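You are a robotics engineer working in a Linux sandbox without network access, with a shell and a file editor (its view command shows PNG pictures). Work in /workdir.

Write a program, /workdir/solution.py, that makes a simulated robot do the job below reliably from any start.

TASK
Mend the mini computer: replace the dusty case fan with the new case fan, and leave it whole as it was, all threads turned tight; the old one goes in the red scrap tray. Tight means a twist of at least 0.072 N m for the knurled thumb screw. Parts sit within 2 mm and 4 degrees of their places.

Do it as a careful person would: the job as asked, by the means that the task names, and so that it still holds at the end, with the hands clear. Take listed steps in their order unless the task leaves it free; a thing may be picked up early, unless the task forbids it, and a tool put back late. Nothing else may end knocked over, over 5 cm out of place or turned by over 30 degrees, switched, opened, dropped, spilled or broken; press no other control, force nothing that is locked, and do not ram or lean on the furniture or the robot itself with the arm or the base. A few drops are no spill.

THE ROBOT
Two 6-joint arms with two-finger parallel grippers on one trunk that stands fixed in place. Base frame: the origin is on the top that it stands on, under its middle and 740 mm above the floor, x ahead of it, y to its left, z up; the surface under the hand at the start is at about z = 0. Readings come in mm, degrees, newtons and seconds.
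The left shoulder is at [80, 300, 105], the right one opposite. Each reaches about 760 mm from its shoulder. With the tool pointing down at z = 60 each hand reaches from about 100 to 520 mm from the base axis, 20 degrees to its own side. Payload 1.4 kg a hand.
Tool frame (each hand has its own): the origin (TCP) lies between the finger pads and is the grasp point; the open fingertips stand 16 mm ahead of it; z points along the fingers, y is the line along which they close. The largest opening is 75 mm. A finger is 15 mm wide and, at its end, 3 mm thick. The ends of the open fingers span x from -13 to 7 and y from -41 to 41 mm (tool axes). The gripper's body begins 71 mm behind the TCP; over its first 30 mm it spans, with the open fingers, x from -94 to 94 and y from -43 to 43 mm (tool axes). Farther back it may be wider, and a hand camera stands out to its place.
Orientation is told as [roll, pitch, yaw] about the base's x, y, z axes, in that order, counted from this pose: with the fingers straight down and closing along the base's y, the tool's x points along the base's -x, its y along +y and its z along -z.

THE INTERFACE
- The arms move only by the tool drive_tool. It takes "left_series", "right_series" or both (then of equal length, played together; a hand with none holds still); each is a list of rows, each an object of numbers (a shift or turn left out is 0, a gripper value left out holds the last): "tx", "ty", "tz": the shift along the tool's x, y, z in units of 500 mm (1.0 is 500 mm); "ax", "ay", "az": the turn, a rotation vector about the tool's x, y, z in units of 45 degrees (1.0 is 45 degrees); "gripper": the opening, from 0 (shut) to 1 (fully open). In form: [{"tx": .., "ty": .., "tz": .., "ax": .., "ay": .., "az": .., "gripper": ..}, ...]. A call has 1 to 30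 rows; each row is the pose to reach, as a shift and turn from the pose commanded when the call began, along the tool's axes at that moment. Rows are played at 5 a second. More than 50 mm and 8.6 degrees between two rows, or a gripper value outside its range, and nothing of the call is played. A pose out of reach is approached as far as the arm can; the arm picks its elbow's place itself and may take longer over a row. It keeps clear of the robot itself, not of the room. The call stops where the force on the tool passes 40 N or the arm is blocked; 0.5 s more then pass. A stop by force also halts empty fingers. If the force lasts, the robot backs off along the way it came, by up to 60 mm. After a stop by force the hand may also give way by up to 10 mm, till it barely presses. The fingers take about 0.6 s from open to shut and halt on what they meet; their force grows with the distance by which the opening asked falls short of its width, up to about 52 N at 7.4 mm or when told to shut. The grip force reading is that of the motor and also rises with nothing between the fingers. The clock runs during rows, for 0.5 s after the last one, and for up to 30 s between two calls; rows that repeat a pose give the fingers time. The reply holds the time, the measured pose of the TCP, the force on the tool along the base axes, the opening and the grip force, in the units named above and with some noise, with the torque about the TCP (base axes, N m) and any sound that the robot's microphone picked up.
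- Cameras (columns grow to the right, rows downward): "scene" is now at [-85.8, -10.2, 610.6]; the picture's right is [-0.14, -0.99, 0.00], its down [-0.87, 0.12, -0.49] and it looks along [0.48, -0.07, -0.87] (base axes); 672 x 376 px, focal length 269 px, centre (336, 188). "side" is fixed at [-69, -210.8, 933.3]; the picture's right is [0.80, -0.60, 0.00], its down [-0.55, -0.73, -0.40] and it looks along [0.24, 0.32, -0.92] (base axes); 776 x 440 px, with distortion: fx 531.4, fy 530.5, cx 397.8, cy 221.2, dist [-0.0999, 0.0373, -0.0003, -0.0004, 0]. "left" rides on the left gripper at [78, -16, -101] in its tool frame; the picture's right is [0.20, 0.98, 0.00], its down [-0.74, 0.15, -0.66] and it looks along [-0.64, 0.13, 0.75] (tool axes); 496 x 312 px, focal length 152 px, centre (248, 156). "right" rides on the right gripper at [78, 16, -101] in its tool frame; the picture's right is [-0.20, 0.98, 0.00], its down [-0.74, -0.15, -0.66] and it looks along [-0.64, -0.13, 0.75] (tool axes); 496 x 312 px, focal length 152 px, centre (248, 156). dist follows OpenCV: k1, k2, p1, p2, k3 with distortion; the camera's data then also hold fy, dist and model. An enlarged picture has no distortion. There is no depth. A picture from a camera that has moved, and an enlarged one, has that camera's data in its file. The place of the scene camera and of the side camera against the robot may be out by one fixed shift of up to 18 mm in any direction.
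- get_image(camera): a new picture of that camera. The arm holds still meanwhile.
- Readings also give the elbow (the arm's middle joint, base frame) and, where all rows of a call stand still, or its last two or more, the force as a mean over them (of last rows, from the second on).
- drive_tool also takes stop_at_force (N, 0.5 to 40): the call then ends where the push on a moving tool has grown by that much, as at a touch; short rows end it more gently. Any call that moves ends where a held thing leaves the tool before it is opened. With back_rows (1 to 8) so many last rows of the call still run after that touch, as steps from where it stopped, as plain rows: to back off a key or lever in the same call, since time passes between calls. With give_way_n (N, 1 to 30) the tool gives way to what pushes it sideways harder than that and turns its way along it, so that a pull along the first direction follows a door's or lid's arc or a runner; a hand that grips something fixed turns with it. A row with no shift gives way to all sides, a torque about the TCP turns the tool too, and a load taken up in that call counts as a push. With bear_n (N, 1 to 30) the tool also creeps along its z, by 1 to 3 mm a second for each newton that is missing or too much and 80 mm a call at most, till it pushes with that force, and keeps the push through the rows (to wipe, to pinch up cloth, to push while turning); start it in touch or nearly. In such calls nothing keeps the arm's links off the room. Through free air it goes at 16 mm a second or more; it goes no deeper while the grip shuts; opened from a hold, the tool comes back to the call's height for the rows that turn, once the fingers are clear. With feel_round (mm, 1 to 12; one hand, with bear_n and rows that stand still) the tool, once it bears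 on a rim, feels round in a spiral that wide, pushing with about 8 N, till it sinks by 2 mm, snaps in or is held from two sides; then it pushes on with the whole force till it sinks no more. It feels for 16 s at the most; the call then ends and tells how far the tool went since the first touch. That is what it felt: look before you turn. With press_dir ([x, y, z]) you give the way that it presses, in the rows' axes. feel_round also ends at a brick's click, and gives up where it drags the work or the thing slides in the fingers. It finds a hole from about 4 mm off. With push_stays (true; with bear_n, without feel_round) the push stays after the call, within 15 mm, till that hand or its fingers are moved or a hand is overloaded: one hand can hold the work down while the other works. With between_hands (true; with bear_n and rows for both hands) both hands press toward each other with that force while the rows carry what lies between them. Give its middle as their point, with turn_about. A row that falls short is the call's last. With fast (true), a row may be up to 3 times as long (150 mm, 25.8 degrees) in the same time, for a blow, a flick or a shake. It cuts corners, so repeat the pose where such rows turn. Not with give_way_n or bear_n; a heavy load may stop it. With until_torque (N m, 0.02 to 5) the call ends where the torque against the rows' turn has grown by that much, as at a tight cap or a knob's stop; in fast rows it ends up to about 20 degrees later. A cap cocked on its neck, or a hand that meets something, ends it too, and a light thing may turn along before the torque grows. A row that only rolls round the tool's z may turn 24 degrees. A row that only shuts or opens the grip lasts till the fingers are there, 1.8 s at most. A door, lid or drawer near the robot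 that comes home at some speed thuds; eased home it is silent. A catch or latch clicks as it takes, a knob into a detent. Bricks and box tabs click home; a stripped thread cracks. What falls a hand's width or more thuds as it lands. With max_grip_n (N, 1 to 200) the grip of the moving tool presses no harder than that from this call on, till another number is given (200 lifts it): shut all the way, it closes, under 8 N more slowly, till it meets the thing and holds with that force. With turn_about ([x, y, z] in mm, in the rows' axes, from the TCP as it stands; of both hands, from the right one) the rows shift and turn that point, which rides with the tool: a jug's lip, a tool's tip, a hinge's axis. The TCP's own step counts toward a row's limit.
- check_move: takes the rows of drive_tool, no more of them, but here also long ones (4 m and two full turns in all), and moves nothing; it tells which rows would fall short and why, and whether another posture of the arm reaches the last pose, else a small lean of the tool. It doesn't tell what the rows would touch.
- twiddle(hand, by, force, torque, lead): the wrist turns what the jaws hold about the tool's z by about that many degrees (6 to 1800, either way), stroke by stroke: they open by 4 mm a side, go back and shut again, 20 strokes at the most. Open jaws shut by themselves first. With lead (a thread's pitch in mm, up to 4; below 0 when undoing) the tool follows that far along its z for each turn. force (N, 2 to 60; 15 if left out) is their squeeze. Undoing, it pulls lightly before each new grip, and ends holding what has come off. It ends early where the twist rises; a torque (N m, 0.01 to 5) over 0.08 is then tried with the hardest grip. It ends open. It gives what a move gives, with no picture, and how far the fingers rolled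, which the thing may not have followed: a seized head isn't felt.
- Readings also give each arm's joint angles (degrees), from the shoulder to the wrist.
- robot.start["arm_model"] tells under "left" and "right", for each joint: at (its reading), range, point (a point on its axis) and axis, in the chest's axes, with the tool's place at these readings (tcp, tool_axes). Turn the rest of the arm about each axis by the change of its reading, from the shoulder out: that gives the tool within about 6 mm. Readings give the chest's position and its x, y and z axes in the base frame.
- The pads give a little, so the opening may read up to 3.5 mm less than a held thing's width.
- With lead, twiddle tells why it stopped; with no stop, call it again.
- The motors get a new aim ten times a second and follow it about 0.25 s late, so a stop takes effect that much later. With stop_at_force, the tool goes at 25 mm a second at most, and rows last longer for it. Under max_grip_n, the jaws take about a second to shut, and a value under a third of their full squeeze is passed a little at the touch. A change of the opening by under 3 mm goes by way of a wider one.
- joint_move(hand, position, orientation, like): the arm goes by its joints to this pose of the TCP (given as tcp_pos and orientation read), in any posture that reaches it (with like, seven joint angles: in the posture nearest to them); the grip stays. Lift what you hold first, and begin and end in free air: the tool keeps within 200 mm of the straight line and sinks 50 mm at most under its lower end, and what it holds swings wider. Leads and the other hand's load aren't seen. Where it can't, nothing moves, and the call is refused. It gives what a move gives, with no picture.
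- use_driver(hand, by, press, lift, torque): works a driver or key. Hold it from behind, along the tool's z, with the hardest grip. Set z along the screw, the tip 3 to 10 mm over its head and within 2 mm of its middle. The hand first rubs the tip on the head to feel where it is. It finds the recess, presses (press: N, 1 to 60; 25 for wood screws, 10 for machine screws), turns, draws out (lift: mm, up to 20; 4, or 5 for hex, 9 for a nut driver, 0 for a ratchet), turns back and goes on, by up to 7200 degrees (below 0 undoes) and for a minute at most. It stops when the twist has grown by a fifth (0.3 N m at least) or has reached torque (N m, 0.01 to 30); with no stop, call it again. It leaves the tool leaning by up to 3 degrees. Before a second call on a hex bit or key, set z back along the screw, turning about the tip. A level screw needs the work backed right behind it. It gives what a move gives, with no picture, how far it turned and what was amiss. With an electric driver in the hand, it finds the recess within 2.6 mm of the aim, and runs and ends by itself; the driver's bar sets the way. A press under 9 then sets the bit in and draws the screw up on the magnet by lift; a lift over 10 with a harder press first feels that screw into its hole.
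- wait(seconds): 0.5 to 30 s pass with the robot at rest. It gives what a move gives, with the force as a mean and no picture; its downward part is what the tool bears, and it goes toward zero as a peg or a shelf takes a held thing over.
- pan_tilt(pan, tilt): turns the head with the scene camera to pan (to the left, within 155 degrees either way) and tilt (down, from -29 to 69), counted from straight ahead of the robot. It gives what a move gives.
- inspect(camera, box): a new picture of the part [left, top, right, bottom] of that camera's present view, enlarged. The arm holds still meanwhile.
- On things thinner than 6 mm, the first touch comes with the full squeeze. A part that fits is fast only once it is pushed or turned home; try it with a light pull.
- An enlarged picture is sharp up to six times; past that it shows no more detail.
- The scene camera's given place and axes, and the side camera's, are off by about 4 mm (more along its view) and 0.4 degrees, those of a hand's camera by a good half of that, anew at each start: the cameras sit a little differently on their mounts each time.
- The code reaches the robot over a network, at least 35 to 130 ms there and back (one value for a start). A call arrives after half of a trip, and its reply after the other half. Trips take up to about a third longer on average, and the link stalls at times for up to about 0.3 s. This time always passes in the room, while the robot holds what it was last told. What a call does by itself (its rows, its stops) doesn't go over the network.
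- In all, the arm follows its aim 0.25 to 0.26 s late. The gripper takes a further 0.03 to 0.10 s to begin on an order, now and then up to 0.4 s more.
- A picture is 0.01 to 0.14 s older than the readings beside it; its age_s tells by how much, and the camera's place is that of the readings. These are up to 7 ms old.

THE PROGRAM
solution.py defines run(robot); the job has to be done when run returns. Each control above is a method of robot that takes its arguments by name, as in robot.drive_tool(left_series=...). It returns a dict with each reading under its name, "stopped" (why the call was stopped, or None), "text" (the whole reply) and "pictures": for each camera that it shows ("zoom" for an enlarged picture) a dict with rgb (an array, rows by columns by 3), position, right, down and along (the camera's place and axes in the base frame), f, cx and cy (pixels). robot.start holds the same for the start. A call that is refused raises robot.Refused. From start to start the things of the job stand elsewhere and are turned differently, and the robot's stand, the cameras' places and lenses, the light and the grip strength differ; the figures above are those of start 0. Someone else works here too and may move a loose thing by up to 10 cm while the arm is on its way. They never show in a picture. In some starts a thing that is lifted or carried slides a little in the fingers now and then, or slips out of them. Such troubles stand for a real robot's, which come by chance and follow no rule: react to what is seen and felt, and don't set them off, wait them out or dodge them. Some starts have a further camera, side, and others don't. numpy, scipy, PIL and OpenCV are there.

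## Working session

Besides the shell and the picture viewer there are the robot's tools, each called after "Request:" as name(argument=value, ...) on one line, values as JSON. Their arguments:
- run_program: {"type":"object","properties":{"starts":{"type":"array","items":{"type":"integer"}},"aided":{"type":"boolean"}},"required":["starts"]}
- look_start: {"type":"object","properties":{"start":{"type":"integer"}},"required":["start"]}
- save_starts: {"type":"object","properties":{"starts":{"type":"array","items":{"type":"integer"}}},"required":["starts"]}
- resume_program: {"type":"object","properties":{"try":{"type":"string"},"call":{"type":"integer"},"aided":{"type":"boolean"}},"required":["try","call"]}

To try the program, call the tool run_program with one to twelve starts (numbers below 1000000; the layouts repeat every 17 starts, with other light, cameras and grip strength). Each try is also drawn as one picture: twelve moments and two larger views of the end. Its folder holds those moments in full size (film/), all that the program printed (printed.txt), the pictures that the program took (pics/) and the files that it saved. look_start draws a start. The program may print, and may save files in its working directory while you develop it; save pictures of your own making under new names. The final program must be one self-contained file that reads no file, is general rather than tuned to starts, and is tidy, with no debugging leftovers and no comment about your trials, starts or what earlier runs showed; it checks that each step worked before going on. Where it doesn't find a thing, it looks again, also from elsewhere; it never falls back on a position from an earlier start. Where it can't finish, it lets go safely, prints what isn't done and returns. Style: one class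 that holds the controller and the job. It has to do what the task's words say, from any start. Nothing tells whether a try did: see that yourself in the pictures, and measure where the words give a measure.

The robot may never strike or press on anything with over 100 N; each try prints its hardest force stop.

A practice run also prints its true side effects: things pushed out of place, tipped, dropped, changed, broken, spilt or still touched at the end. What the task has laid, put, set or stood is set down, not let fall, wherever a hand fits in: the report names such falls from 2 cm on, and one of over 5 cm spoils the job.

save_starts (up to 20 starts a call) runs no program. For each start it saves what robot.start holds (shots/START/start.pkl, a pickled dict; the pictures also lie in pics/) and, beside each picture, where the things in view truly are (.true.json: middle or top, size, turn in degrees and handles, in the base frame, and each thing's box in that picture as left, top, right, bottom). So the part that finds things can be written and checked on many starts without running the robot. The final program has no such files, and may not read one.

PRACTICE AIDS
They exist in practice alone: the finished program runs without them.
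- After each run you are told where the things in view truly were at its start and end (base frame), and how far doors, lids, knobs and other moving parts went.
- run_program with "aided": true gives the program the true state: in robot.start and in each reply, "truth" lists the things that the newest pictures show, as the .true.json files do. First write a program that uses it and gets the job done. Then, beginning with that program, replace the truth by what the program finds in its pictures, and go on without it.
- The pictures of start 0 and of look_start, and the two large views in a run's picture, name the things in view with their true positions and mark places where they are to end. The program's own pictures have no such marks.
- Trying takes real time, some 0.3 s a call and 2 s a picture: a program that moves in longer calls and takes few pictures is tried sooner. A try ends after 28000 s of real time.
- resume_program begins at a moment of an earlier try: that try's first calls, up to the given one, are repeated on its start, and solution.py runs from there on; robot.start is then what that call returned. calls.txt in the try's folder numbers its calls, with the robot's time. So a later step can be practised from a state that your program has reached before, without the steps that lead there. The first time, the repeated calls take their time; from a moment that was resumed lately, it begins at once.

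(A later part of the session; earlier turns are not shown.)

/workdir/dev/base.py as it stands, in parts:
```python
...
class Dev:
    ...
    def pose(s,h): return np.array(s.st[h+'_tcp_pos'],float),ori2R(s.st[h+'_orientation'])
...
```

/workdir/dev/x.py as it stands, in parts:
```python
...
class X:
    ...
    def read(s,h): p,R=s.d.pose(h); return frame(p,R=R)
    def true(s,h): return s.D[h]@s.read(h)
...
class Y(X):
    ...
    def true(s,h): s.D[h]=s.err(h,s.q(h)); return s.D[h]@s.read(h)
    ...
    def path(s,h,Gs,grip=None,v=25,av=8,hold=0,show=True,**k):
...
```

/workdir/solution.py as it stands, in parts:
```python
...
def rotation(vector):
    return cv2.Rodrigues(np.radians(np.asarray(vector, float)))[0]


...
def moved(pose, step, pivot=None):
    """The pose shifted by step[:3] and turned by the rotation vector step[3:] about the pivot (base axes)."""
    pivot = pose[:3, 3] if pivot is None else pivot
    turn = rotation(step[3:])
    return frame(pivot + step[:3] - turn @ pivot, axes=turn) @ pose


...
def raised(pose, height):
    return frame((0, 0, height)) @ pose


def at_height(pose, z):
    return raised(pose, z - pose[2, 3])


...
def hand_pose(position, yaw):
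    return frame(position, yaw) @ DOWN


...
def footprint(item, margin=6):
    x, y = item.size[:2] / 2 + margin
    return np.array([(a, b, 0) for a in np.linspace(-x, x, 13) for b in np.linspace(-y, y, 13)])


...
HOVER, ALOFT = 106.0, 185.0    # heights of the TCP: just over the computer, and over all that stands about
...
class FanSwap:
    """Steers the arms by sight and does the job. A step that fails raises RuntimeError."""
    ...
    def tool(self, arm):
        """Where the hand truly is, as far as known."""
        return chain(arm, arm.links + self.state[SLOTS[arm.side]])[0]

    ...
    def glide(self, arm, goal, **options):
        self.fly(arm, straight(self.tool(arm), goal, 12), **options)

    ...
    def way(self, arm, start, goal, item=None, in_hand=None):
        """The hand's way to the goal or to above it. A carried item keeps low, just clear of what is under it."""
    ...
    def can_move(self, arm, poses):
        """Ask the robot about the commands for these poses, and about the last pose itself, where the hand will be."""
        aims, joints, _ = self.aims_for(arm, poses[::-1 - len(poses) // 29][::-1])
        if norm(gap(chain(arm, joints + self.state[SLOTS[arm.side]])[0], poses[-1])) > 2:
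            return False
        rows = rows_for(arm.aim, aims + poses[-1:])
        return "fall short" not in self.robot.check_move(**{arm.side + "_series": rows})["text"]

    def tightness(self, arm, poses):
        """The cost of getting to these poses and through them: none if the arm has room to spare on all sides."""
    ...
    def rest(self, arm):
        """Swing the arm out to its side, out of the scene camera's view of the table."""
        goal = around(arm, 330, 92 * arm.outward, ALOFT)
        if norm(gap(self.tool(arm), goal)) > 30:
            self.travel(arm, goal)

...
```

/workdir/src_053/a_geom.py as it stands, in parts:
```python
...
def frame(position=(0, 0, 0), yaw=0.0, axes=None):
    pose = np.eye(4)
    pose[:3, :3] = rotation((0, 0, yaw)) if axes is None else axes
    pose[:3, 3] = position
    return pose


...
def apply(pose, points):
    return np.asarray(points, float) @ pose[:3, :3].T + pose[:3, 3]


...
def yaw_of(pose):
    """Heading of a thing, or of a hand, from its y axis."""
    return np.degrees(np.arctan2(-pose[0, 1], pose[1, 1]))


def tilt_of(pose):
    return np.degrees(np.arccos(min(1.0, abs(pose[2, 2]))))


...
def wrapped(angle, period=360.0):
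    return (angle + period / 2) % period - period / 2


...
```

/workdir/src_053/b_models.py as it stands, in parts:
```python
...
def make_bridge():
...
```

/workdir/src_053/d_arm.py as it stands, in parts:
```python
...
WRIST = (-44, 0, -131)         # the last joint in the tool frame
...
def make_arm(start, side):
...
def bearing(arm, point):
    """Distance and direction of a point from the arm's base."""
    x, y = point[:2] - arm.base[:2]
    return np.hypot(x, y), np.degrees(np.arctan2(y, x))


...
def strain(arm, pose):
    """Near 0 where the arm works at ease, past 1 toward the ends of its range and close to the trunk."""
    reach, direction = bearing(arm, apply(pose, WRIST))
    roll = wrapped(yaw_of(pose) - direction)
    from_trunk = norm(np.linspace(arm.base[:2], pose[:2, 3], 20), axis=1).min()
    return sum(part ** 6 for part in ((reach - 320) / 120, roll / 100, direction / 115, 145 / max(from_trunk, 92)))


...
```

```bash
cd /workdir && ls shots | head -30; cat > t31.py <<'E'
from mp2 import *
st=pickle.load(open('shots/13/start.pkl','rb'))
arms={s:make_arm(st,s) for s in ('left','right')}
item=make_bridge(); item.pose=frame((129,-203,0),-91)
for arm in arms.values():
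    print(arm.side,arm.base,arm.limits.tolist())
    for c,g in sorted(((strain(arm,item.pose@g)+tilt_of(g)/3,g) for g in item.grips),key=lambda o:o[0])[:12]:
        h=item.pose@g; w=apply(h,WRIST); r,d=bearing(arm,w)
        print(f'{arm.side} {c:.1f} y{yaw_of(g):.0f} t{tilt_of(g):.0f} roll{wrapped(yaw_of(h)-d):.0f} reach {r:.0f} dir {d:.0f} s{strain(arm,h):.1f}', w.round())
E
python t31.py; cat runs/053_start200/pics/851_zoom.json | head -c 600
```

```text
0
1
10
100
101
102
103
104
105
106
107
108
109
11
110
111
112
113
114
115
116
117
118
119
12
13
14
15
16
2
left [ 60. 300.  64.] [[-148.0, 173.0], [-88.0, 118.0], [2.0, 175.0], [-88.0, 88.0], [2.0, 178.0], [-118.0, 118.0]]
left 22.5 y-90 t0 roll-94 reach 503 dir -87 s22.5 [  85. -202.  153.]
left 28.6 y90 t0 roll76 reach 516 dir -77 s28.6 [ 173. -204.  153.]
left 30.2 y-90 t20 roll-89 reach 502 dir -92 s23.5 [  38. -201.  130.]
left 30.9 y-90 t20 roll-100 reach 509 dir -81 s24.2 [ 137. -203.  160.]
left 31.9 y90 t20 roll82 reach 507 dir -83 s25.2 [ 121. -203.  160.]
left 36.6 y90 t35 roll86 reach 503 dir -87 s24.9 [  82. -202.  153.]
left 37.0 y-90 t35 roll-85 reach 503 dir -96 s25.3 [  10. -201.  102.]
left 39.6 y-90 t35 roll-104 reach 517 dir -77 s27.9 [ 176. -204.  153.]
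left 42.8 y90 t20 roll71 reach 529 dir -72 s36.1 [ 220. -205.  130.]
left 55.6 y90 t35 roll69 reach 539 dir -70 s44.0 [ 248. -205.  102.]
right [  60. -300.   64.] [[-148.0, 173.0], [-88.0, 118.0], [2.0, 175.0], [-88.0, 88.0], [2.0, 178.0], [-118.0, 118.0]]
right 8.6 y90 t0 roll-41 reach 148 dir 40 s8.6 [ 173. -204.  153.]
right 8.7 y90 t20 roll-32 reach 186 dir 31 s2.0 [ 220. -205.  130.]
right 12.3 y90 t35 roll-28 reach 210 dir 27 s0.6 [ 248. -205.  102.]
right 27.0 y-90 t35 roll139 reach 150 dir 40 s15.3 [ 176. -204.  153.]
right 30.2 y-90 t20 roll127 reach 124 dir 52 s23.5 [ 137. -203.  160.]
right 31.8 y90 t20 roll-59 reach 115 dir 58 s25.1 [ 121. -203.  160.]
right 38.4 y-90 t0 roll103 reach 101 dir 76 s38.4 [  85. -202.  153.]
right 40.9 y-90 t35 roll62 reach 111 dir 117 s29.3 [  10. -201.  102.]
right 44.4 y-90 t20 roll77 reach 101 dir 102 s37.8 [  38. -201.  130.]
right 49.6 y90 t35 roll-78 reach 100 dir 77 s38.0 [  82. -202.  153.]
{"position": [-101.9, -24.1, 601.3], "right": [-0.3837, -0.9234, 0.0], "down": [-0.8607, 0.3577, -0.3624], "along": [0.3346, -0.139, -0.932], "f": 266.9, "cx": 336.0, "cy": 188.0, "age_s": 0.108}
```

View /workdir/runs/053_start200/pics/851_zoom.png

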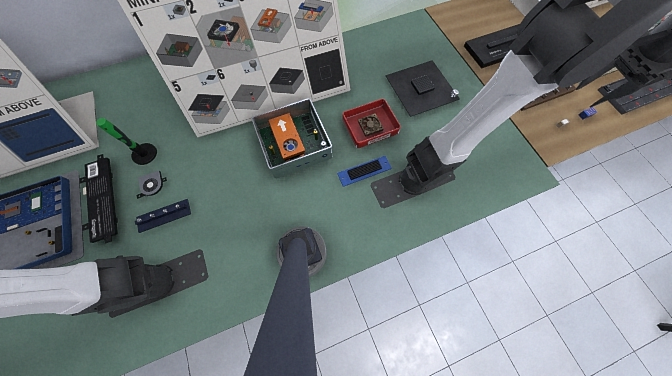

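```bash
cd /workdir && sed -i 's/,-91)/,-1)/' t31.py && python t31.py; grep -n "check_move" runs/053_start200/calls.txt | tail -200 | head -30; sed -n 590,612p runs/053_start200/calls.txt
```

```text
left [ 60. 300.  64.] [[-148.0, 173.0], [-88.0, 118.0], [2.0, 175.0], [-88.0, 88.0], [2.0, 178.0], [-118.0, 118.0]]
left 23.3 y-90 t35 roll-10 reach 462 dir -81 s11.7 [ 130. -156.  153.]
left 27.1 y-90 t20 roll-9 reach 500 dir -82 s20.4 [ 129. -195.  160.]
left 36.7 y90 t0 roll170 reach 464 dir -81 s36.7 [ 130. -159.  154.]
left 39.6 y90 t20 roll169 reach 418 dir -80 s32.9 [ 131. -112.  130.]
left 43.5 y90 t35 roll169 reach 391 dir -80 s31.9 [131. -84. 102.]
left 60.0 y90 t20 roll171 reach 516 dir -82 s53.4 [ 129. -211.  160.]
left 60.4 y-90 t0 roll-8 reach 551 dir -83 s60.4 [ 128. -247.  154.]
left 101.6 y90 t35 roll172 reach 554 dir -83 s89.9 [ 128. -250.  153.]
left 168.7 y-90 t20 roll-7 reach 597 dir -84 s162.0 [ 127. -294.  130.]
left 291.8 y-90 t35 roll-7 reach 625 dir -84 s280.2 [ 127. -322.  102.]
right [  60. -300.   64.] [[-148.0, 173.0], [-88.0, 118.0], [2.0, 175.0], [-88.0, 88.0], [2.0, 178.0], [-118.0, 118.0]]
right 6.3 y90 t0 roll25 reach 157 dir 64 s6.3 [ 130. -159.  154.]
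right 7.7 y90 t20 roll20 reach 200 dir 69 s1.1 [ 131. -112.  130.]
right 12.0 y90 t35 roll17 reach 227 dir 72 s0.3 [131. -84. 102.]
right 31.4 y-90 t35 roll-155 reach 160 dir 64 s19.7 [ 130. -156.  153.]
right 33.4 y90 t20 roll37 reach 113 dir 52 s26.7 [ 129. -211.  160.]
right 35.1 y-90 t20 roll-148 reach 126 dir 57 s28.5 [ 129. -195.  160.]
right 59.0 y-90 t0 roll-129 reach 86 dir 38 s59.0 [ 128. -247.  154.]
right 68.4 y90 t35 roll53 reach 85 dir 36 s56.7 [ 128. -250.  153.]
right 93.0 y-90 t35 roll-73 reach 70 dir -18 s81.3 [ 127. -322.  102.]
right 93.8 y-90 t20 roll-96 reach 68 dir 5 s87.2 [ 127. -294.  130.]
577:577 878.4 s check_move
578:578 878.6 s check_move
579:579 878.8 s check_move
580:580 879.1 s check_move
581:581 879.2 s check_move
582:582 879.4 s check_move
583:583 879.6 s check_move
584:584 879.8 s check_move
585:585 880.0 s check_move
586:586 880.3 s check_move
587:587 880.5 s check_move
608:608 920.8 s check_move
609:609 921.0 s check_move
610:610 921.1 s check_move
611:611 921.4 s check_move
612:612 921.6 s check_move
613:613 921.8 s check_move
614:614 922.0 s check_move
615:615 922.1 s check_move
616:616 922.3 s check_move
617:617 922.5 s check_move
618:618 922.7 s check_move
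619:619 922.8 s check_move
620:620 923.0 s check_move
621:621 923.2 s check_move
622:622 923.4 s check_move
623:623 923.7 s check_move
624:624 923.9 s check_move
625:625 924.1 s check_move
626:626 924.3 s check_move
590 893.5 s drive_tool
591 893.6 s inspect
592 898.2 s drive_tool
593 898.3 s inspect
594 898.7 s inspect
595 900.1 s drive_tool
596 902.8 s drive_tool
597 909.5 s drive_tool
598 913.8 s drive_tool
599 913.9 s inspect
600 914.4 s inspect
601 914.7 s inspect
602 915.0 s inspect
603 915.5 s inspect
604 916.1 s inspect
605 916.3 s inspect
606 919.9 s inspect
607 920.5 s inspect
608 920.8 s check_move
609 921.0 s check_move
610 921.1 s check_move
611 921.4 s check_move
612 921.6 s check_move
```

```bash
cd /workdir && cat > probe54.py <<'E'

def run(robot):
    job = FanSwap(robot)
    for arm in job.arms.values():
        job.glide(arm, at_height(job.tool(arm), ALOFT))
        job.rest(arm)
    item = job.bridge
    item.pose = frame((129, -203, 0), -1)
    check = robot.check_move
    last = []
    class R:
        def __getattr__(s, k): return getattr(robot, k)
        def check_move(s, **k):
            r = check(**k); last.append(r['text']); return r
    job.robot = R()
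    for arm in job.arms.values():
        for g in item.grips:
            h = item.pose @ g; w = apply(h, WRIST); r, d = bearing(arm, w)
            if strain(arm, h) > 65: continue
            last.clear()
            t = job.tightness(arm, [raised(h, -3)])
            print(f'{arm.side} y{yaw_of(g):.0f} t{tilt_of(g):.0f} roll{wrapped(yaw_of(h)-d):.0f} reach {r:.0f} s{strain(arm,h):.1f} T{t}', len(last), last[-1][:500] if last else '')
E
cat final_053.py probe54.py > solution.py
```

```text
(no output)
```

Request:
resume_program(try="053_start200", call=1)

```text
start 200: the program crashed; ended at 3 s after 0 calls; force stops 0; side effects: none; picture: runs/054_start200/film.png
truly, at the start (base frame, mm): new case fan middle [108.0, 90.0, 5.0], turned -23.0 degrees; mini computer lid middle [265.0, -70.0, 63.0], turned -90.0 degrees; knurled thumb screw middle [206.0, -129.0, 63.0], turned -90.0 degrees; scrap top [240.0, -270.0, 4.0], turned -90.0 degrees; green cross screwdriver middle [381.0, 285.0, 70.0], turned -90.0 degrees; screwdriver foot middle [380.0, 285.0, 20.0], turned -90.0 degrees; red scrap tray middle [240.0, -270.0, 15.0], turned -90.0 degrees; netbook blower middle [288.0, 280.0, 4.0], turned -90.0 degrees; flat netbook battery middle [290.0, 392.0, 17.0], turned 0.0 degrees; screw rail middle [200.0, 265.0, 9.0], turned -90.0 degrees; mini computer middle [265.0, -70.0, 29.0], turned -90.0 degrees; leaflet middle [467.0, -61.0, 133.0], turned -91.0 degrees; leaflet middle [539.0, 600.0, 133.0], turned -90.0 degrees; blue netbook middle [285.0, 600.0, 13.0], turned -90.0 degrees; nickel contact plate middle [167.0, -690.0, 15.0], turned -90.0 degrees
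truly, at the end (base frame, mm): new case fan middle [108.0, 90.0, 5.0], turned -23.0 degrees; mini computer lid middle [265.0, -70.0, 63.0], turned -90.0 degrees; knurled thumb screw middle [206.0, -129.0, 63.0], turned -90.0 degrees; scrap top [240.0, -270.0, 4.0], turned -90.0 degrees; green cross screwdriver middle [381.0, 285.0, 70.0], turned -90.0 degrees; red scrap tray middle [240.0, -270.0, 15.0], turned -90.0 degrees; screwdriver foot middle [380.0, 285.0, 20.0], turned -90.0 degrees; netbook blower middle [288.0, 280.0, 4.0], turned -90.0 degrees; flat netbook battery middle [290.0, 392.0, 17.0], turned 0.0 degrees; mini computer middle [265.0, -70.0, 29.0], turned -90.0 degrees; screw rail middle [200.0, 265.0, 9.0], turned -90.0 degrees; leaflet middle [467.0, -61.0, 133.0], turned -91.0 degrees; leaflet middle [539.0, 600.0, 133.0], turned -90.0 degrees; blue netbook middle [285.0, 600.0, 13.0], turned -90.0 degrees; nickel contact plate middle [167.0, -690.0, 15.0], turned -90.0 degrees
Traceback (most recent call last):
  File "solution.py", line 1379, in run
    job = FanSwap(robot)
  File "solution.py", line 563, in __init__
    self.arms = {side: make_arm(robot.start, side) for side in ("left", "right")}
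                       ~~~~~~~~^^^^^^^^^^^^^^^^^^^
  File "solution.py", line 447, in make_arm
    mount=inv(read_pose(start, side)) @ make_view(start["pictures"][side]).pose,
                                                  ~~~~~~~~~~~~~~~~~^^^^^^
KeyError: 'left'
```

Request:
resume_program(try="053_start200", call=0)

```text
refused: call: 1 to 826 in that try
```

```bash
cd /workdir && sed -i 's/    job = FanSwap(robot)/    for c in ("left", "right", "scene"):\n        robot.start["pictures"][c] = robot.get_image(camera=c)["pictures"][c]\n    job = FanSwap(robot)/' probe54.py && cat final_053.py probe54.py > solution.py
```

```text
(no output)
```

Request:
resume_program(try="053_start200", call=1)

```text
start 200: the program ran to its end; ended at 32 s after 48 calls; force stops 0; side effects: none; picture: runs/055_start200/film.png
truly, at the start (base frame, mm): new case fan middle [108.0, 90.0, 5.0], turned -23.0 degrees; mini computer lid middle [265.0, -70.0, 63.0], turned -90.0 degrees; knurled thumb screw middle [206.0, -129.0, 63.0], turned -90.0 degrees; scrap top [240.0, -270.0, 4.0], turned -90.0 degrees; green cross screwdriver middle [381.0, 285.0, 70.0], turned -90.0 degrees; screwdriver foot middle [380.0, 285.0, 20.0], turned -90.0 degrees; red scrap tray middle [240.0, -270.0, 15.0], turned -90.0 degrees; netbook blower middle [288.0, 280.0, 4.0], turned -90.0 degrees; flat netbook battery middle [290.0, 392.0, 17.0], turned 0.0 degrees; screw rail middle [200.0, 265.0, 9.0], turned -90.0 degrees; mini computer middle [265.0, -70.0, 29.0], turned -90.0 degrees; leaflet middle [467.0, -61.0, 133.0], turned -91.0 degrees; leaflet middle [539.0, 600.0, 133.0], turned -90.0 degrees; blue netbook middle [285.0, 600.0, 13.0], turned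 -90.0 degrees; nickel contact plate middle [167.0, -690.0, 15.0], turned -90.0 degrees
truly, at the end (base frame, mm): new case fan middle [108.0, 90.0, 5.0], turned -23.0 degrees; mini computer lid middle [265.0, -70.0, 63.0], turned -90.0 degrees; knurled thumb screw middle [206.0, -129.0, 63.0], turned -90.0 degrees; scrap top [240.0, -270.0, 4.0], turned -90.0 degrees; nickel contact plate middle [167.0, -690.0, 15.0], turned -90.0 degrees; nickel contact plate middle [167.0, -730.0, 15.0], turned -90.0 degrees; nickel contact plate middle [167.0, -770.0, 15.0], turned -90.0 degrees; slotted parts block middle [182.0, -750.0, 7.0], turned -90.0 degrees; green guard board middle [222.0, -750.0, 15.0], turned -90.0 degrees; blue netbook middle [285.0, 600.0, 13.0], turned -90.0 degrees; black pack lid middle [345.0, -760.0, 14.0], turned -90.0 degrees; flat netbook battery middle [290.0, 392.0, 17.0], turned 0.0 degrees; screw rail middle [200.0, 265.0, 9.0], turned -90.0 degrees; red scrap tray middle [240.0, -270.0, 15.0], turned -90.0 degrees
0: joint 6 at its end (1 is at the shoulder); short by 46.0 mm and 1.0 degrees; no clear posture reaches the last pose from here)
left y-90 t35 roll-10 reach 462 s11.6 Tinf 3 left hand would fall short: row 26, 27 (row 26: the arm would meet the robot's body; short by 67.0 mm and 0.0 degrees; no clear posture reaches the last pose from here; it does with the tool turned by [1.0, 25.0, -17.0] degrees about the base axes)
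left y90 t35 roll169 reach 391 s31.9 Tinf 3 left hand would fall short: row 20, 21, 22, 23, 24, 25, 26, 27 (row 20: joint 6 at its end (1 is at the shoulder); short by 25.0 mm and 1.0 degrees; no clear posture reaches the last pose from here)
right y90 t0 roll25 reach 157 s6.3 Tinf 3 right hand would fall short: row 17, 18 (row 17: the arm would meet the robot's body; short by 58.0 mm and 0.0 degrees; no clear posture reaches the last pose from here)
right y-90 t0 roll-129 reach 86 s59.3 Tinf 3 right hand would fall short: row 15, 16, 17, 18 (row 15: joint 6 at its end (1 is at the shoulder); short by 5.0 mm and 2.0 degrees; no clear posture reaches the last pose from here)
right y90 t20 roll37 reach 112 s26.8 Tinf 3 right hand would fall short: row 17, 18 (row 17: the arm would meet the robot's body; short by 75.0 mm and 0.0 degrees; no clear posture reaches the last pose from here)
right y-90 t20 roll-148 reach 126 s28.6 Tinf 3 right hand would fall short: row 15, 16, 17, 18 (row 15: joint 6 at its end (1 is at the shoulder); short by 3.0 mm and 0.0 degrees; no clear posture reaches the last pose from here)
right y90 t20 roll20 reach 200 s1.1 Tinf 3 right hand would fall short: row 17, 18 (row 17: the arm would meet the robot's body; short by 60.0 mm and 0.0 degrees; no clear posture reaches the last pose from here; it does with the tool turned by [-30.0, 0.0, 0.0] degrees about the base axes)
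right y90 t35 roll52 reach 85 s57.0 Tinf 3 right hand would fall short: row 17, 18 (row 17: the arm would meet the robot's body; short by 82.0 mm and 0.0 degrees; no clear posture reaches the last pose from here)
right y-90 t35 roll-155 reach 160 s19.7 Tinf 3 right hand would fall short: row 14, 16, 17, 18 (row 14: joint 6 at its end (1 is at the shoulder); short by 4.0 mm and 1.0 degrees; no clear posture reaches the last pose from here)
right y90 t35 roll17 reach 227 s0.3 Tinf 3 right hand would fall short: row 17, 18 (row 17: the arm would meet the robot's body; short by 64.0 mm and 16.0 degrees; another posture of the arm reaches the last pose)
```

```bash
cd /workdir && cp final_053.py solution.py && cat src/a_geom.py | sed -n 1,140p; python - <<'E'
import json,glob
for s in range(17):
    seen={}
    for f in glob.glob(f'/workdir/shots/{s}/pics/*.true.json'):
        d=json.load(open(f))
        for t in (d if isinstance(d,list) else d.get('things',[])):
            if t.get('name') in('new case fan','mini computer','red scrap tray'): seen[t['name']]=t.get('middle')
    print(s,seen)
E
```

```text
"""Replace the case fan of the mini computer.

The thumb screw is undone and rides in its hole while the lid is set aside. The drive bridge and the
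air duct follow, the dusty fan goes to the scrap tray, and everything is built up again over the new fan.
The arm's readings are only a first guess: every grasp and every fit is steered by matching edge models
of the things to the hand camera's pictures. Lengths are in mm, angles in degrees, poses are 4 x 4 matrices.
"""
from contextlib import suppress
from types import SimpleNamespace

import cv2
import numpy as np
from numpy.linalg import inv, norm


# ---------------------------------------------------------------- poses

def rotation(vector):
    return cv2.Rodrigues(np.radians(np.asarray(vector, float)))[0]


def frame(position=(0, 0, 0), yaw=0.0, axes=None):
    pose = np.eye(4)
    pose[:3, :3] = rotation((0, 0, yaw)) if axes is None else axes
    pose[:3, 3] = position
    return pose


def squared(axes):
    """The rotation matrix nearest to rounded axes."""
    u, _, vt = np.linalg.svd(np.asarray(axes, float))
    return u @ vt


def apply(pose, points):
    return np.asarray(points, float) @ pose[:3, :3].T + pose[:3, 3]


def moved(pose, step, pivot=None):
    """The pose shifted by step[:3] and turned by the rotation vector step[3:] about the pivot (base axes)."""
    pivot = pose[:3, 3] if pivot is None else pivot
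    turn = rotation(step[3:])
    return frame(pivot + step[:3] - turn @ pivot, axes=turn) @ pose


def gap(pose, goal):
    """The step that moved() needs to bring the pose to the goal."""
    turn = cv2.Rodrigues(goal[:3, :3] @ pose[:3, :3].T)[0].ravel()
    return np.r_[goal[:3, 3] - pose[:3, 3], np.degrees(turn)]


def raised(pose, height):
    return frame((0, 0, height)) @ pose


def at_height(pose, z):
    return raised(pose, z - pose[2, 3])


def yaw_of(pose):
    """Heading of a thing, or of a hand, from its y axis."""
    return np.degrees(np.arctan2(-pose[0, 1], pose[1, 1]))


def tilt_of(pose):
    return np.degrees(np.arccos(min(1.0, abs(pose[2, 2]))))


def levelled(pose, z):
    return frame((pose[0, 3], pose[1, 3], z), yaw_of(pose))


def wrapped(angle, period=360.0):
    return (angle + period / 2) % period - period / 2


DOWN = frame(axes=np.diag([-1.0, 1.0, -1.0]))


def hand_pose(position, yaw):
    return frame(position, yaw) @ DOWN


def upright(hand):
    return hand_pose(hand[:3, 3], yaw_of(hand))


# ---------------------------------------------------------------- edge models
# An edge point is a row of 12 numbers: its place, the direction along the edge (seen from above, the
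# face lies to the left), the colour weights that are higher on the face than beside it, and a direction
# from which the camera has to look for the edge to show (zeros: from anywhere).

def edge(start, end, tint, facing=(0, 0, 0), step=2.0):
    start, end = np.array(start, float), np.array(end, float)
    length = norm(end - start)
    count = max(2, int(length / step))
    places = start + np.outer((np.arange(count) + 0.5) / count, end - start)
    return np.c_[places, np.tile(np.r_[(end - start) / length, np.divide(tint, norm(tint)), facing], (count, 1))]


def outline(x0, x1, y0, y1, z, tint, side=0, trim=1.5, step=2.0):
    """A level rectangle; side 1 keeps the edges on the camera's side only, side -1 the others."""
    corners = np.array([(x0, y0, z), (x1, y0, z), (x1, y1, z), (x0, y1, z)], float)
    edges = []
    for start, end in zip(corners, np.roll(corners, -1, axis=0)):
        along = (end - start) / norm(end - start)
        outward = np.array([along[1], -along[0], 0])
        edges.append(edge(start + trim * along, end - trim * along, tint, side * outward, step))
    return np.vstack(edges)


def slab(x0, x1, y0, y1, z0, z1, tint, step=2.0):
    """The silhouette of a flat box."""
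    return np.vstack([outline(x0, x1, y0, y1, z1, tint, -1, step=step),
                      outline(x0, x1, y0, y1, z0, tint, 1, step=step)])


def circle(x, y, z, radius, tint, count):
    angles = (np.arange(count) + 0.5) * 2 * np.pi / count
    cos, sin = np.cos(angles), np.sin(angles)
    return np.c_[x + radius * cos, y + radius * sin, np.full(count, z), -sin, cos,
                 np.tile(np.r_[0, np.divide(tint, norm(tint)), 0, 0, 0], (count, 1))]


def corners_of(x0, x1, y0, y1, z0, z1):
    return np.array([(x, y, z) for x in (x0, x1) for y in (y0, y1) for z in (z0, z1)], float)


0 {'new case fan': None, 'red scrap tray': None, 'mini computer': None}
1 {'new case fan': None, 'red scrap tray': None, 'mini computer': None}
2 {'new case fan': None, 'red scrap tray': None, 'mini computer': None}
3 {'new case fan': None, 'red scrap tray': None, 'mini computer': None}
4 {'new case fan': None, 'red scrap tray': None, 'mini computer': None}
5 {'new case fan': None, 'red scrap tray': None, 'mini computer': None}
6 {'new case fan': None, 'red scrap tray': None, 'mini computer': None}
7 {'new case fan': None, 'mini computer': None, 'red scrap tray': None}
8 {'new case fan': None, 'mini computer': None, 'red scrap tray': None}
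9 {'new case fan': None, 'red scrap tray': None, 'mini computer': None}
10 {'new case fan': None, 'red scrap tray': None, 'mini computer': None}
11 {'new case fan': None, 'red scrap tray': None, 'mini computer': None}
12 {'new case fan': None, 'red scrap tray': None, 'mini computer': None}
13 {'new case fan': None, 'red scrap tray': None, 'mini computer': None}
14 {'new case fan': None, 'red scrap tray': None, 'mini computer': None}
15 {'new case fan': None, 'red scrap tray': None, 'mini computer': None}
16 {'new case fan': None, 'red scrap tray': None, 'mini computer': None}
```

```bash
cd /workdir && python - <<'E'
import json,glob
for s in range(17):
    seen={}
    for f in glob.glob(f'/workdir/shots/{s}/pics/*.true.json'):
        d=json.load(open(f))
        for t in (d if isinstance(d,list) else d.get('things',[])):
            if t.get('name') in('new case fan','mini computer','red scrap tray'): seen[t['name']]=[v[:2] for k,v in t.items() if 'mid' in k or 'cent' in k or 'pos' in k][0]
    print(s,sorted(seen.items()))
E
cat > probe56.py <<'E'

def run(robot):
    import pickle
    for c in ("left", "right", "scene"):
        robot.start["pictures"][c] = robot.get_image(camera=c)["pictures"][c]
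    job = FanSwap(robot)
    for arm in job.arms.values():
        job.glide(arm, at_height(job.tool(arm), ALOFT))
        job.rest(arm)
    def ok(arm, h):
        poses = job.way(arm, job.tool(arm), h)[::-2][::-1] + [h]
        return job.can_move(arm, poses)
    def least(arm, centre, direction, yaw, lean, lo, hi):
        def pose(r):
            p = apply(frame((*centre, 17), direction), (r, 0, 0))
            return hand_pose(p, yaw) @ moved(np.eye(4), np.array([0, 0, 0, 0, lean, 0]), np.array([0, 0, 13]))
        if not ok(arm, pose(hi)): return 999
        for _ in range(4):
            mid = (lo + hi) / 2
            if ok(arm, pose(mid)): hi = mid
            else: lo = mid
        return int(hi)
    R, L = job.arms["right"], job.arms["left"]
    print("own base, direction 45: roll x lean")
    for roll in (-110, -90, -60, -30, 0, 30, 60, 90, 110):
        print(roll, [least(R, R.base[:2], 45, 45 + roll, lean, 70, 230) for lean in (-35, -20, 0, 20, 35)])
    print("pillar with left arm: direction, yaw x lean")
    for direction in (0, 45, 90):
        for yaw in (-180, -135, -90, -45, 0, 25):
            print(direction, yaw, [least(L, (0, 0), direction, yaw, lean, 40, 168) for lean in (-35, 0, 35)])
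E
cat final_053.py probe56.py > solution.py
```

```text
0 [('mini computer', [265.0, 30.0]), ('new case fan', [181.0, 214.0]), ('red scrap tray', [240.0, -170.0])]
1 [('mini computer', [265.0, 30.0]), ('new case fan', [159.0, 159.0]), ('red scrap tray', [240.0, -170.0])]
2 [('mini computer', [265.0, 30.0]), ('new case fan', [231.0, 199.0]), ('red scrap tray', [238.0, -120.0])]
3 [('mini computer', [265.0, 30.0]), ('new case fan', [208.0, 189.0]), ('red scrap tray', [240.0, -170.0])]
4 [('mini computer', [265.0, 30.0]), ('new case fan', [72.0, 106.0]), ('red scrap tray', [240.0, -170.0])]
5 [('mini computer', [265.0, -70.0]), ('new case fan', [129.0, 14.0]), ('red scrap tray', [240.0, -270.0])]
6 [('mini computer', [265.0, -20.0]), ('new case fan', [233.0, 140.0]), ('red scrap tray', [240.0, -220.0])]
7 [('mini computer', [265.0, 130.0]), ('new case fan', [24.0, 137.0]), ('red scrap tray', [240.0, -70.0])]
8 [('mini computer', [265.0, 80.0]), ('new case fan', [111.0, 14.0]), ('red scrap tray', [240.0, -120.0])]
9 [('mini computer', [265.0, 30.0]), ('new case fan', [204.0, 158.0]), ('red scrap tray', [240.0, -170.0])]
10 [('mini computer', [265.0, 30.0]), ('new case fan', [224.0, 220.0]), ('red scrap tray', [240.0, -170.0])]
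11 [('mini computer', [265.0, 30.0]), ('new case fan', [137.0, 56.0]), ('red scrap tray', [240.0, -170.0])]
12 [('mini computer', [265.0, 30.0]), ('new case fan', [215.0, 208.0]), ('red scrap tray', [240.0, -170.0])]
13 [('mini computer', [265.0, -70.0]), ('new case fan', [108.0, 90.0]), ('red scrap tray', [240.0, -270.0])]
14 [('mini computer', [215.0, -20.0]), ('new case fan', [143.0, 201.0]), ('red scrap tray', [190.0, -220.0])]
15 [('mini computer', [215.0, -20.0]), ('new case fan', [166.0, 122.0]), ('red scrap tray', [165.0, -176.0])]
16 [('mini computer', [265.0, 30.0]), ('new case fan', [271.0, 202.0]), ('red scrap tray', [240.0, -170.0])]
```

Request:
resume_program(try="053_start200", call=1)

```text
start 200: the program ran to its end; ended at 96 s after 386 calls; force stops 0; side effects: none; picture: runs/056_start200/film.png
truly, at the start (base frame, mm): new case fan middle [108.0, 90.0, 5.0], turned -23.0 degrees; mini computer lid middle [265.0, -70.0, 63.0], turned -90.0 degrees; knurled thumb screw middle [206.0, -129.0, 63.0], turned -90.0 degrees; scrap top [240.0, -270.0, 4.0], turned -90.0 degrees; green cross screwdriver middle [381.0, 285.0, 70.0], turned -90.0 degrees; screwdriver foot middle [380.0, 285.0, 20.0], turned -90.0 degrees; red scrap tray middle [240.0, -270.0, 15.0], turned -90.0 degrees; netbook blower middle [288.0, 280.0, 4.0], turned -90.0 degrees; flat netbook battery middle [290.0, 392.0, 17.0], turned 0.0 degrees; screw rail middle [200.0, 265.0, 9.0], turned -90.0 degrees; mini computer middle [265.0, -70.0, 29.0], turned -90.0 degrees; leaflet middle [467.0, -61.0, 133.0], turned -91.0 degrees; leaflet middle [539.0, 600.0, 133.0], turned -90.0 degrees; blue netbook middle [285.0, 600.0, 13.0], turned -90.0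 degrees; nickel contact plate middle [167.0, -690.0, 15.0], turned -90.0 degrees
truly, at the end (base frame, mm): new case fan middle [108.0, 90.0, 5.0], turned -23.0 degrees; mini computer lid middle [265.0, -70.0, 63.0], turned -90.0 degrees; knurled thumb screw middle [206.0, -129.0, 63.0], turned -90.0 degrees; scrap top [240.0, -270.0, 4.0], turned -90.0 degrees; nickel contact plate middle [167.0, -690.0, 15.0], turned -90.0 degrees; nickel contact plate middle [167.0, -730.0, 15.0], turned -90.0 degrees; nickel contact plate middle [167.0, -770.0, 15.0], turned -90.0 degrees; slotted parts block middle [182.0, -750.0, 7.0], turned -90.0 degrees; green guard board middle [222.0, -750.0, 15.0], turned -90.0 degrees; blue netbook middle [285.0, 600.0, 13.0], turned -90.0 degrees; black pack lid middle [345.0, -760.0, 14.0], turned -90.0 degrees; flat netbook battery middle [290.0, 392.0, 17.0], turned 0.0 degrees; screw rail middle [200.0, 265.0, 9.0], turned -90.0 degrees; red scrap tray middle [240.0, -270.0, 15.0], turned -90.0 degrees
own base, direction 45: roll x lean
-110 [999, 150, 140, 140, 140]
-90 [160, 150, 140, 130, 130]
-60 [150, 140, 120, 110, 100]
-30 [210, 130, 120, 90, 80]
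0 [999, 210, 170, 130, 100]
30 [180, 180, 160, 130, 120]
60 [150, 140, 140, 140, 140]
90 [160, 140, 160, 160, 160]
110 [999, 150, 170, 190, 190]
pillar with left arm: direction, yaw x lean
0 -180 [999, 128, 999]
0 -135 [88, 144, 999]
0 -90 [104, 112, 999]
0 -45 [128, 88, 999]
0 0 [999, 112, 48]
0 25 [128, 64, 64]
45 -180 [999, 136, 999]
45 -135 [56, 128, 999]
45 -90 [999, 136, 168]
45 -45 [999, 112, 104]
45 0 [144, 80, 80]
45 25 [999, 120, 64]
90 -180 [999, 120, 128]
90 -135 [999, 999, 168]
90 -90 [999, 160, 999]
90 -45 [999, 999, 999]
90 0 [999, 999, 999]
90 25 [999, 999, 999]
```

```bash
cd /workdir && cp final_053.py solution.py && cat runs/056_start200/printed.txt
```

```text
own base, direction 45: roll x lean
-110 [999, 150, 140, 140, 140]
-90 [160, 150, 140, 130, 130]
-60 [150, 140, 120, 110, 100]
-30 [210, 130, 120, 90, 80]
0 [999, 210, 170, 130, 100]
30 [180, 180, 160, 130, 120]
60 [150, 140, 140, 140, 140]
90 [160, 140, 160, 160, 160]
110 [999, 150, 170, 190, 190]
pillar with left arm: direction, yaw x lean
0 -180 [999, 128, 999]
0 -135 [88, 144, 999]
0 -90 [104, 112, 999]
0 -45 [128, 88, 999]
0 0 [999, 112, 48]
0 25 [128, 64, 64]
45 -180 [999, 136, 999]
45 -135 [56, 128, 999]
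45 -90 [999, 136, 168]
45 -45 [999, 112, 104]
45 0 [144, 80, 80]
45 25 [999, 120, 64]
90 -180 [999, 120, 128]
90 -135 [999, 999, 168]
90 -90 [999, 160, 999]
90 -45 [999, 999, 999]
90 0 [999, 999, 999]
90 25 [999, 999, 999]
```

```bash
cd /workdir && cat > t32.py <<'E'
from mp2 import *
for d in sorted(glob.glob('runs/0[45]*_start*')):
    f=d+'/state6.bin'
    if not os.path.exists(f) or not os.path.exists(d+'/state2.bin'): continue
    P=pickle.loads(zlib.decompress(open(f,'rb').read()))['poses']
    s=int(d.split('start')[1]); out=f'{d[5:]:14s} L{s%17:2d} '
    for k in ('lid','bridge','duct'):
        p=P[k][:2,3]; b=min(norm(p-(60,y)) for y in (300,-300))
        out+=f' {k} ({p[0]:4.0f},{p[1]:5.0f}) y{yaw_of(P[k]):4.0f} b{b:3.0f} p{norm(p):3.0f} |'
    print(out)
E
python t32.py; cat build.py
```

```text
041_start100   L15  lid ( 267, -392) y   0 b227 p474 | bridge ( 265,  201) y   0 b227 p332 | duct (  23, -119) y   0 b185 p121 |
041_start101   L16  lid ( 295, -344) y  -0 b239 p453 | bridge ( 135,  107) y  -0 b207 p173 | duct ( 120,  -54) y -90 b253 p131 |
041_start107   L 5  lid ( 311, -440) y  -0 b288 p539 | bridge ( 102, -105) y -90 b199 p147 | duct ( 264,   73) y  -0 b306 p274 |
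041_start111   L 9  lid ( 283, -359) y  -0 b231 p457 | bridge ( 278,  200) y  -0 b240 p343 | duct ( 105,  105) y -90 b200 p148 |
041_start112   L10  lid ( 297, -359) y  -0 b245 p466 | bridge ( 136,  -90) y   0 b223 p163 | duct ( 120,  105) y -90 b204 p160 |
041_start116   L14  lid ( 281, -396) y  -0 b241 p485 | bridge ( 201,  119) y  90 b229 p233 | duct (  56, -119) y  -0 b181 p132 |
041_start117   L15  lid ( 267, -393) y   0 b227 p475 | bridge ( 264,  202) y   0 b227 p333 | duct (  24, -118) y   0 b185 p121 |
041_start118   L16  lid ( 299, -344) y   0 b243 p455 | bridge ( 136,  106) y   0 b209 p172 | duct ( 120,  -57) y -90 b251 p132 |
041_start119   L 0  lid ( 298, -344) y   0 b242 p455 | bridge ( 296,  216) y   0 b250 p366 | duct ( 120,  105) y -90 b204 p160 |
041_start54    L 3  lid ( 296, -346) y   0 b240 p455 | bridge ( 295,  217) y   0 b249 p366 | duct ( 120,  105) y -90 b204 p160 |
041_start56    L 5  lid ( 311, -456) y   0 b296 p552 | bridge ( 166,  104) y -90 b223 p195 | duct ( 136, -105) y  90 b209 p172 |
041_start59    L 8  lid ( 250, -296) y   0 b190 p388 | bridge ( 247,  232) y  89 b199 p338 | duct (  89, -119) y   0 b183 p149 |
043_start62    L11  lid ( 270, -361) y  -0 b219 p451 | bridge ( 264,  217) y   0 b220 p342 | duct ( 120, -104) y  90 b205 p159 |
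043_start63    L12  lid ( 265, -345) y  -0 b210 p435 | bridge ( 297,  217) y   0 b251 p368 | duct ( 119,  106) y -90 b202 p160 |
043_start64    L13  lid ( 282, -457) y   0 b272 p537 | bridge ( 120, -103) y   0 b206 p158 | duct ( 214,   73) y   0 b274 p226 |
043_start65    L14  lid ( 281, -408) y   0 b246 p496 | bridge ( 234,  169) y   0 b218 p289 | duct (  70,  120) y  -0 b181 p139 |
043_start66    L15  lid ( 268, -410) y  -0 b235 p489 | bridge ( 263,  186) y   0 b233 p322 | duct (   7, -120) y  -0 b187 p121 |
043_start67    L16  lid ( 265, -344) y  -0 b210 p434 | bridge ( 136,   89) y   0 b224 p163 | duct ( 120,  -73) y -90 b235 p140 |
043_start68    L 0  lid ( 268, -343) y   0 b212 p435 | bridge ( 265,  215) y  -0 b222 p341 | duct ( 120,  108) y -90 b201 p162 |
043_start69    L 1  lid ( 265, -342) y   0 b209 p433 | bridge ( 281,  215) y  -0 b236 p354 | duct ( 104, -103) y  90 b202 p147 |
043_start70    L 2  lid ( 281, -280) y  -0 b222 p397 | bridge ( 136,   56) y  -0 b256 p147 | duct ( 121, -104) y  90 b205 p159 |
043_start73    L 5  lid ( 312, -455) y   0 b296 p552 | bridge ( 102, -103) y -90 b201 p146 | duct ( 263,   72) y  -0 b305 p273 |
043_start75    L 7  lid ( 301,  345) y   0 b245 p458 | bridge ( 104,  103) y   0 b202 p146 | duct ( 440,  361) y  90 b385 p569 |
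043_start76    L 8  lid ( 266, -297) y  -0 b206 p399 | bridge ( 251,  232) y  90 b203 p342 | duct (  88,  104) y  -0 b198 p136 |
044_start58    L 7  lid ( 302,  346) y   0 b246 p459 | bridge ( 120,  118) y  -0 b192 p169 | duct ( 440,  342) y  90 b382 p557 |
044_start65    L14  lid ( 282, -409) y  -0 b247 p496 | bridge ( 217,  152) y  -0 b216 p265 | duct (  89,  120) y   0 b183 p149 |
044_start66    L15  lid ( 268, -409) y   0 b235 p489 | bridge ( 249,  154) y   0 b239 p292 | duct (  55,  105) y  -0 b195 p118 |
044_start75    L 7  lid ( 302,  345) y   0 b246 p458 | bridge ( 120,  120) y  -0 b190 p170 | duct ( 441,  359) y  90 b385 p568 |
046_start55    L 4  lid ( 270,  217) y   0 b226 p346 | bridge ( 136, -107) y  -0 b208 p173 | duct ( 281, -296) y   0 b221 p408 |
046_start58    L 7  lid ( 302,  346) y   0 b247 p459 | bridge ( 442,  376) y 180 b390 p581 | duct ( 120,   40) y -90 b267 p127 |
046_start59    L 8  lid ( 268, -297) y   0 b208 p400 | bridge ( 248,  215) y  90 b206 p328 | duct ( 265,  296) y  -0 b205 p397 |
046_start65    L14  lid ( 283, -409) y  -0 b249 p498 | bridge ( 249,  152) y   0 b240 p292 | duct ( 328,  266) y   0 b271 p423 |
046_start66    L15  lid ( 269, -409) y  -0 b236 p490 | bridge ( 280, -250) y  -0 b226 p375 | duct ( 264,  232) y  -0 b215 p352 |
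046_start75    L 7  lid ( 301,  346) y   0 b245 p459 | bridge ( 425,  360) y-180 b370 p557 | duct ( 120,   39) y -90 b267 p127 |
047_start31    L14  lid ( 280, -397) y  -0 b241 p486 | bridge ( 249,  154) y  -0 b239 p293 | duct ( 411, -440) y -90 b378 p602 |
047_start58    L 7  lid ( 301,  345) y   0 b245 p458 | bridge ( 423,  392) y-179 b374 p577 | duct ( 119,   40) y -90 b267 p126 |
047_start65    L14  lid ( 282, -392) y  -0 b240 p483 | bridge ( 250,  151) y   0 b242 p292 | duct ( 409, -425) y -90 b370 p589 |
047_start66    L15  lid ( 267, -393) y  -0 b227 p475 | bridge ( 266,  200) y  -0 b228 p333 | duct ( 392, -441) y -90 b361 p590 |
047_start73    L 5  lid ( 315, -457) y  -0 b300 p555 | bridge ( 262,   71) y -90 b305 p271 | duct ( 118, -107) y  -0 b202 p159 |
047_start75    L 7  lid ( 300,  345) y  -0 b244 p457 | bridge ( 427,  393) y-180 b378 p580 | duct ( 120,   39) y -90 b268 p126 |
050_start58    L 7  lid ( 300,  328) y   0 b242 p445 | bridge ( 424,  394) y   0 b376 p579 | duct ( 120,   40) y -90 b267 p127 |
050_start77    L 9  lid ( 269, -361) y  -0 b218 p450 | bridge ( 295,  265) y  90 b237 p397 | duct ( 120, -122) y  90 b188 p171 |
050_start79    L11  lid ( 287, -362) y   0 b235 p461 | bridge ( 264,  202) y  -0 b227 p332 | duct ( 103, -103) y   0 b201 p146 |
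050_start81    L13  lid ( 296, -457) y  -0 b283 p545 | bridge ( 136, -105) y   0 b210 p172 | duct ( 263,   73) y  -0 b304 p273 |
050_start85    L 0  lid ( 268, -343) y  -0 b212 p435 | bridge ( 281,  201) y   0 b242 p345 | duct ( 103,  106) y  -0 b198 p148 |
050_start86    L 1  lid ( 266, -343) y  -0 b211 p434 | bridge ( 280,  201) y   0 b241 p344 | duct ( 120, -119) y  90 b191 p168 |
050_start89    L 4  lid ( 271, -346) y -90 b216 p439 | bridge ( 263,  202) y   0 b225 p332 | duct ( 343,  281) y  90 b284 p443 |
050_start91    L 6  lid ( 266, -391) y   0 b225 p473 | bridge ( 121, -120) y  -0 b190 p170 | duct ( 390, -393) y -90 b343 p554 |
050_start92    L 7  lid ( 300,  346) y  -0 b244 p458 | bridge ( 424,  394) y   0 b376 p579 | duct ( 120,   40) y -90 b267 p127 |
050_start93    L 8  lid ( 268, -297) y  -0 b208 p400 | bridge ( 249,  215) y  90 b207 p329 | duct ( 266,  297) y   0 b206 p399 |
import sys,glob,base64,pickle,zlib
from types import SimpleNamespace
# build.py final | dev [last] | resume run step [last]
src=''.join(open(f).read() for f in sorted(glob.glob('/workdir/src/[a-z]_*.py'))); a=sys.argv[1:]
if a[0]!='final':
    res=None; last=None
    if a[0]=='dev' and len(a)>1: last=int(a[1])
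    if a[0]=='resume':
        b=open(f'/workdir/runs/{a[1]}/state{a[2]}.bin','rb').read(); res=(int(a[2]),base64.b64encode(b).decode()); print('call',pickle.loads(zlib.decompress(b))['calls'])
        if len(a)>3: last=int(a[3])
    src+=open('/workdir/dev/log.py').read()+f'RESUME={res!r}\nLAST={last!r}\nFRESH={__import__("os").environ.get("CALL",0)}\n'
open('/workdir/solution.py','w').write(src); compile(src,'s','exec')
```

```bash
cd /workdir && cat > probe57.py <<'E'

def run(robot):
    import time
    for c in ("left", "right", "scene"):
        robot.start["pictures"][c] = robot.get_image(camera=c)["pictures"][c]
    job = FanSwap(robot)
    for arm in job.arms.values():
        job.glide(arm, at_height(job.tool(arm), ALOFT))
        job.rest(arm)
    def ok(arm, h):
        return job.can_move(arm, job.way(arm, job.tool(arm), h)[::-2][::-1] + [h])
    rng = np.random.default_rng(1)
    B, D, F = job.bridge, job.duct, job.new_fan
    cases = [(B, (136, -105, 0), -70), (B, (121, -120, 0), -20), (B, (264, 202, 0), 30), (B, (249, 215, 90), 80),
             (D, (120, 40, -90), 130), (D, (120, -120, 90), 30), (D, (103, 106, 0), 30), (D, (118, -107, 0), -70), (D, (266, 297, 0), 80),
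             (F, (72, 106, None), 30), (F, (24, 137, None), 130), (F, (111, 14, None), 80), (F, (143, 201, None), -20), (F, (181, 214, None), 30), (F, (108, 90, None), -70)]
    for item, (x, y, yaw), cy in cases:
        span = {B.name: 30, D.name: 42, F.name: 15}[item.name]
        n = near = 0; res = []
        while near < 7 and n < 60:
            p = frame(apply(frame((x, y, 0), rng.uniform(0, 360)), (rng.uniform(40, 100), 0, 0)), rng.uniform(0, 90) if yaw is None else yaw + rng.uniform(-10, 10))
            pts = apply(p, footprint(item, 4))
            if (norm(pts[:, :2], axis=1) < 30).any() or ((abs(pts[:, 0] - 60) < 38) & (abs(abs(pts[:, 1]) - 300) < 100)).any() or ((abs(pts[:, 0] - 265) < 75) & (abs(pts[:, 1] - cy) < 75)).any() or ((abs(pts[:, 0] - 240) < 50) & (abs(pts[:, 1] - cy + 200) < 60)).any() or (pts[:, 0] < -60).any():
                continue
            n += 1
            b = min(bearing(a, p[:3, 3])[0] for a in job.arms.values())
            if b > 150 and norm(p[:2, 3]) > 125: continue
            near += 1
            got = 'NONE'
            for offs in ((0,), (-span, span)):
                opts = []
                for arm in job.arms.values():
                    for g in item.grips:
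                        for o in offs:
                            h = p @ frame(rotation((0, 0, yaw_of(g))) @ (o, 0, 0)) @ g
                            roll = wrapped(yaw_of(h) - bearing(arm, apply(h, WRIST))[1])
                            c = strain(arm, h) + tilt_of(g) / 3
                            if abs(roll) < 120 and c < 70: opts.append((c, arm, h, o, roll))
                for c, arm, h, o, roll in sorted(opts, key=lambda t: t[0]):
                    if ok(arm, raised(h, -3)):
                        got = f'{arm.side[0]}{c:.0f}t{tilt_of(h):.0f}' + ('OFF' if o else ''); break
                if got != 'NONE': break
            res.append(f'({p[0,3]:.0f},{p[1,3]:.0f},{yaw_of(p):.0f}):{got}')
        print(item.name, (x, y, yaw), 'n', n, *res)
E
cat final_053.py probe57.py > solution.py
```

```text
(no output)
```

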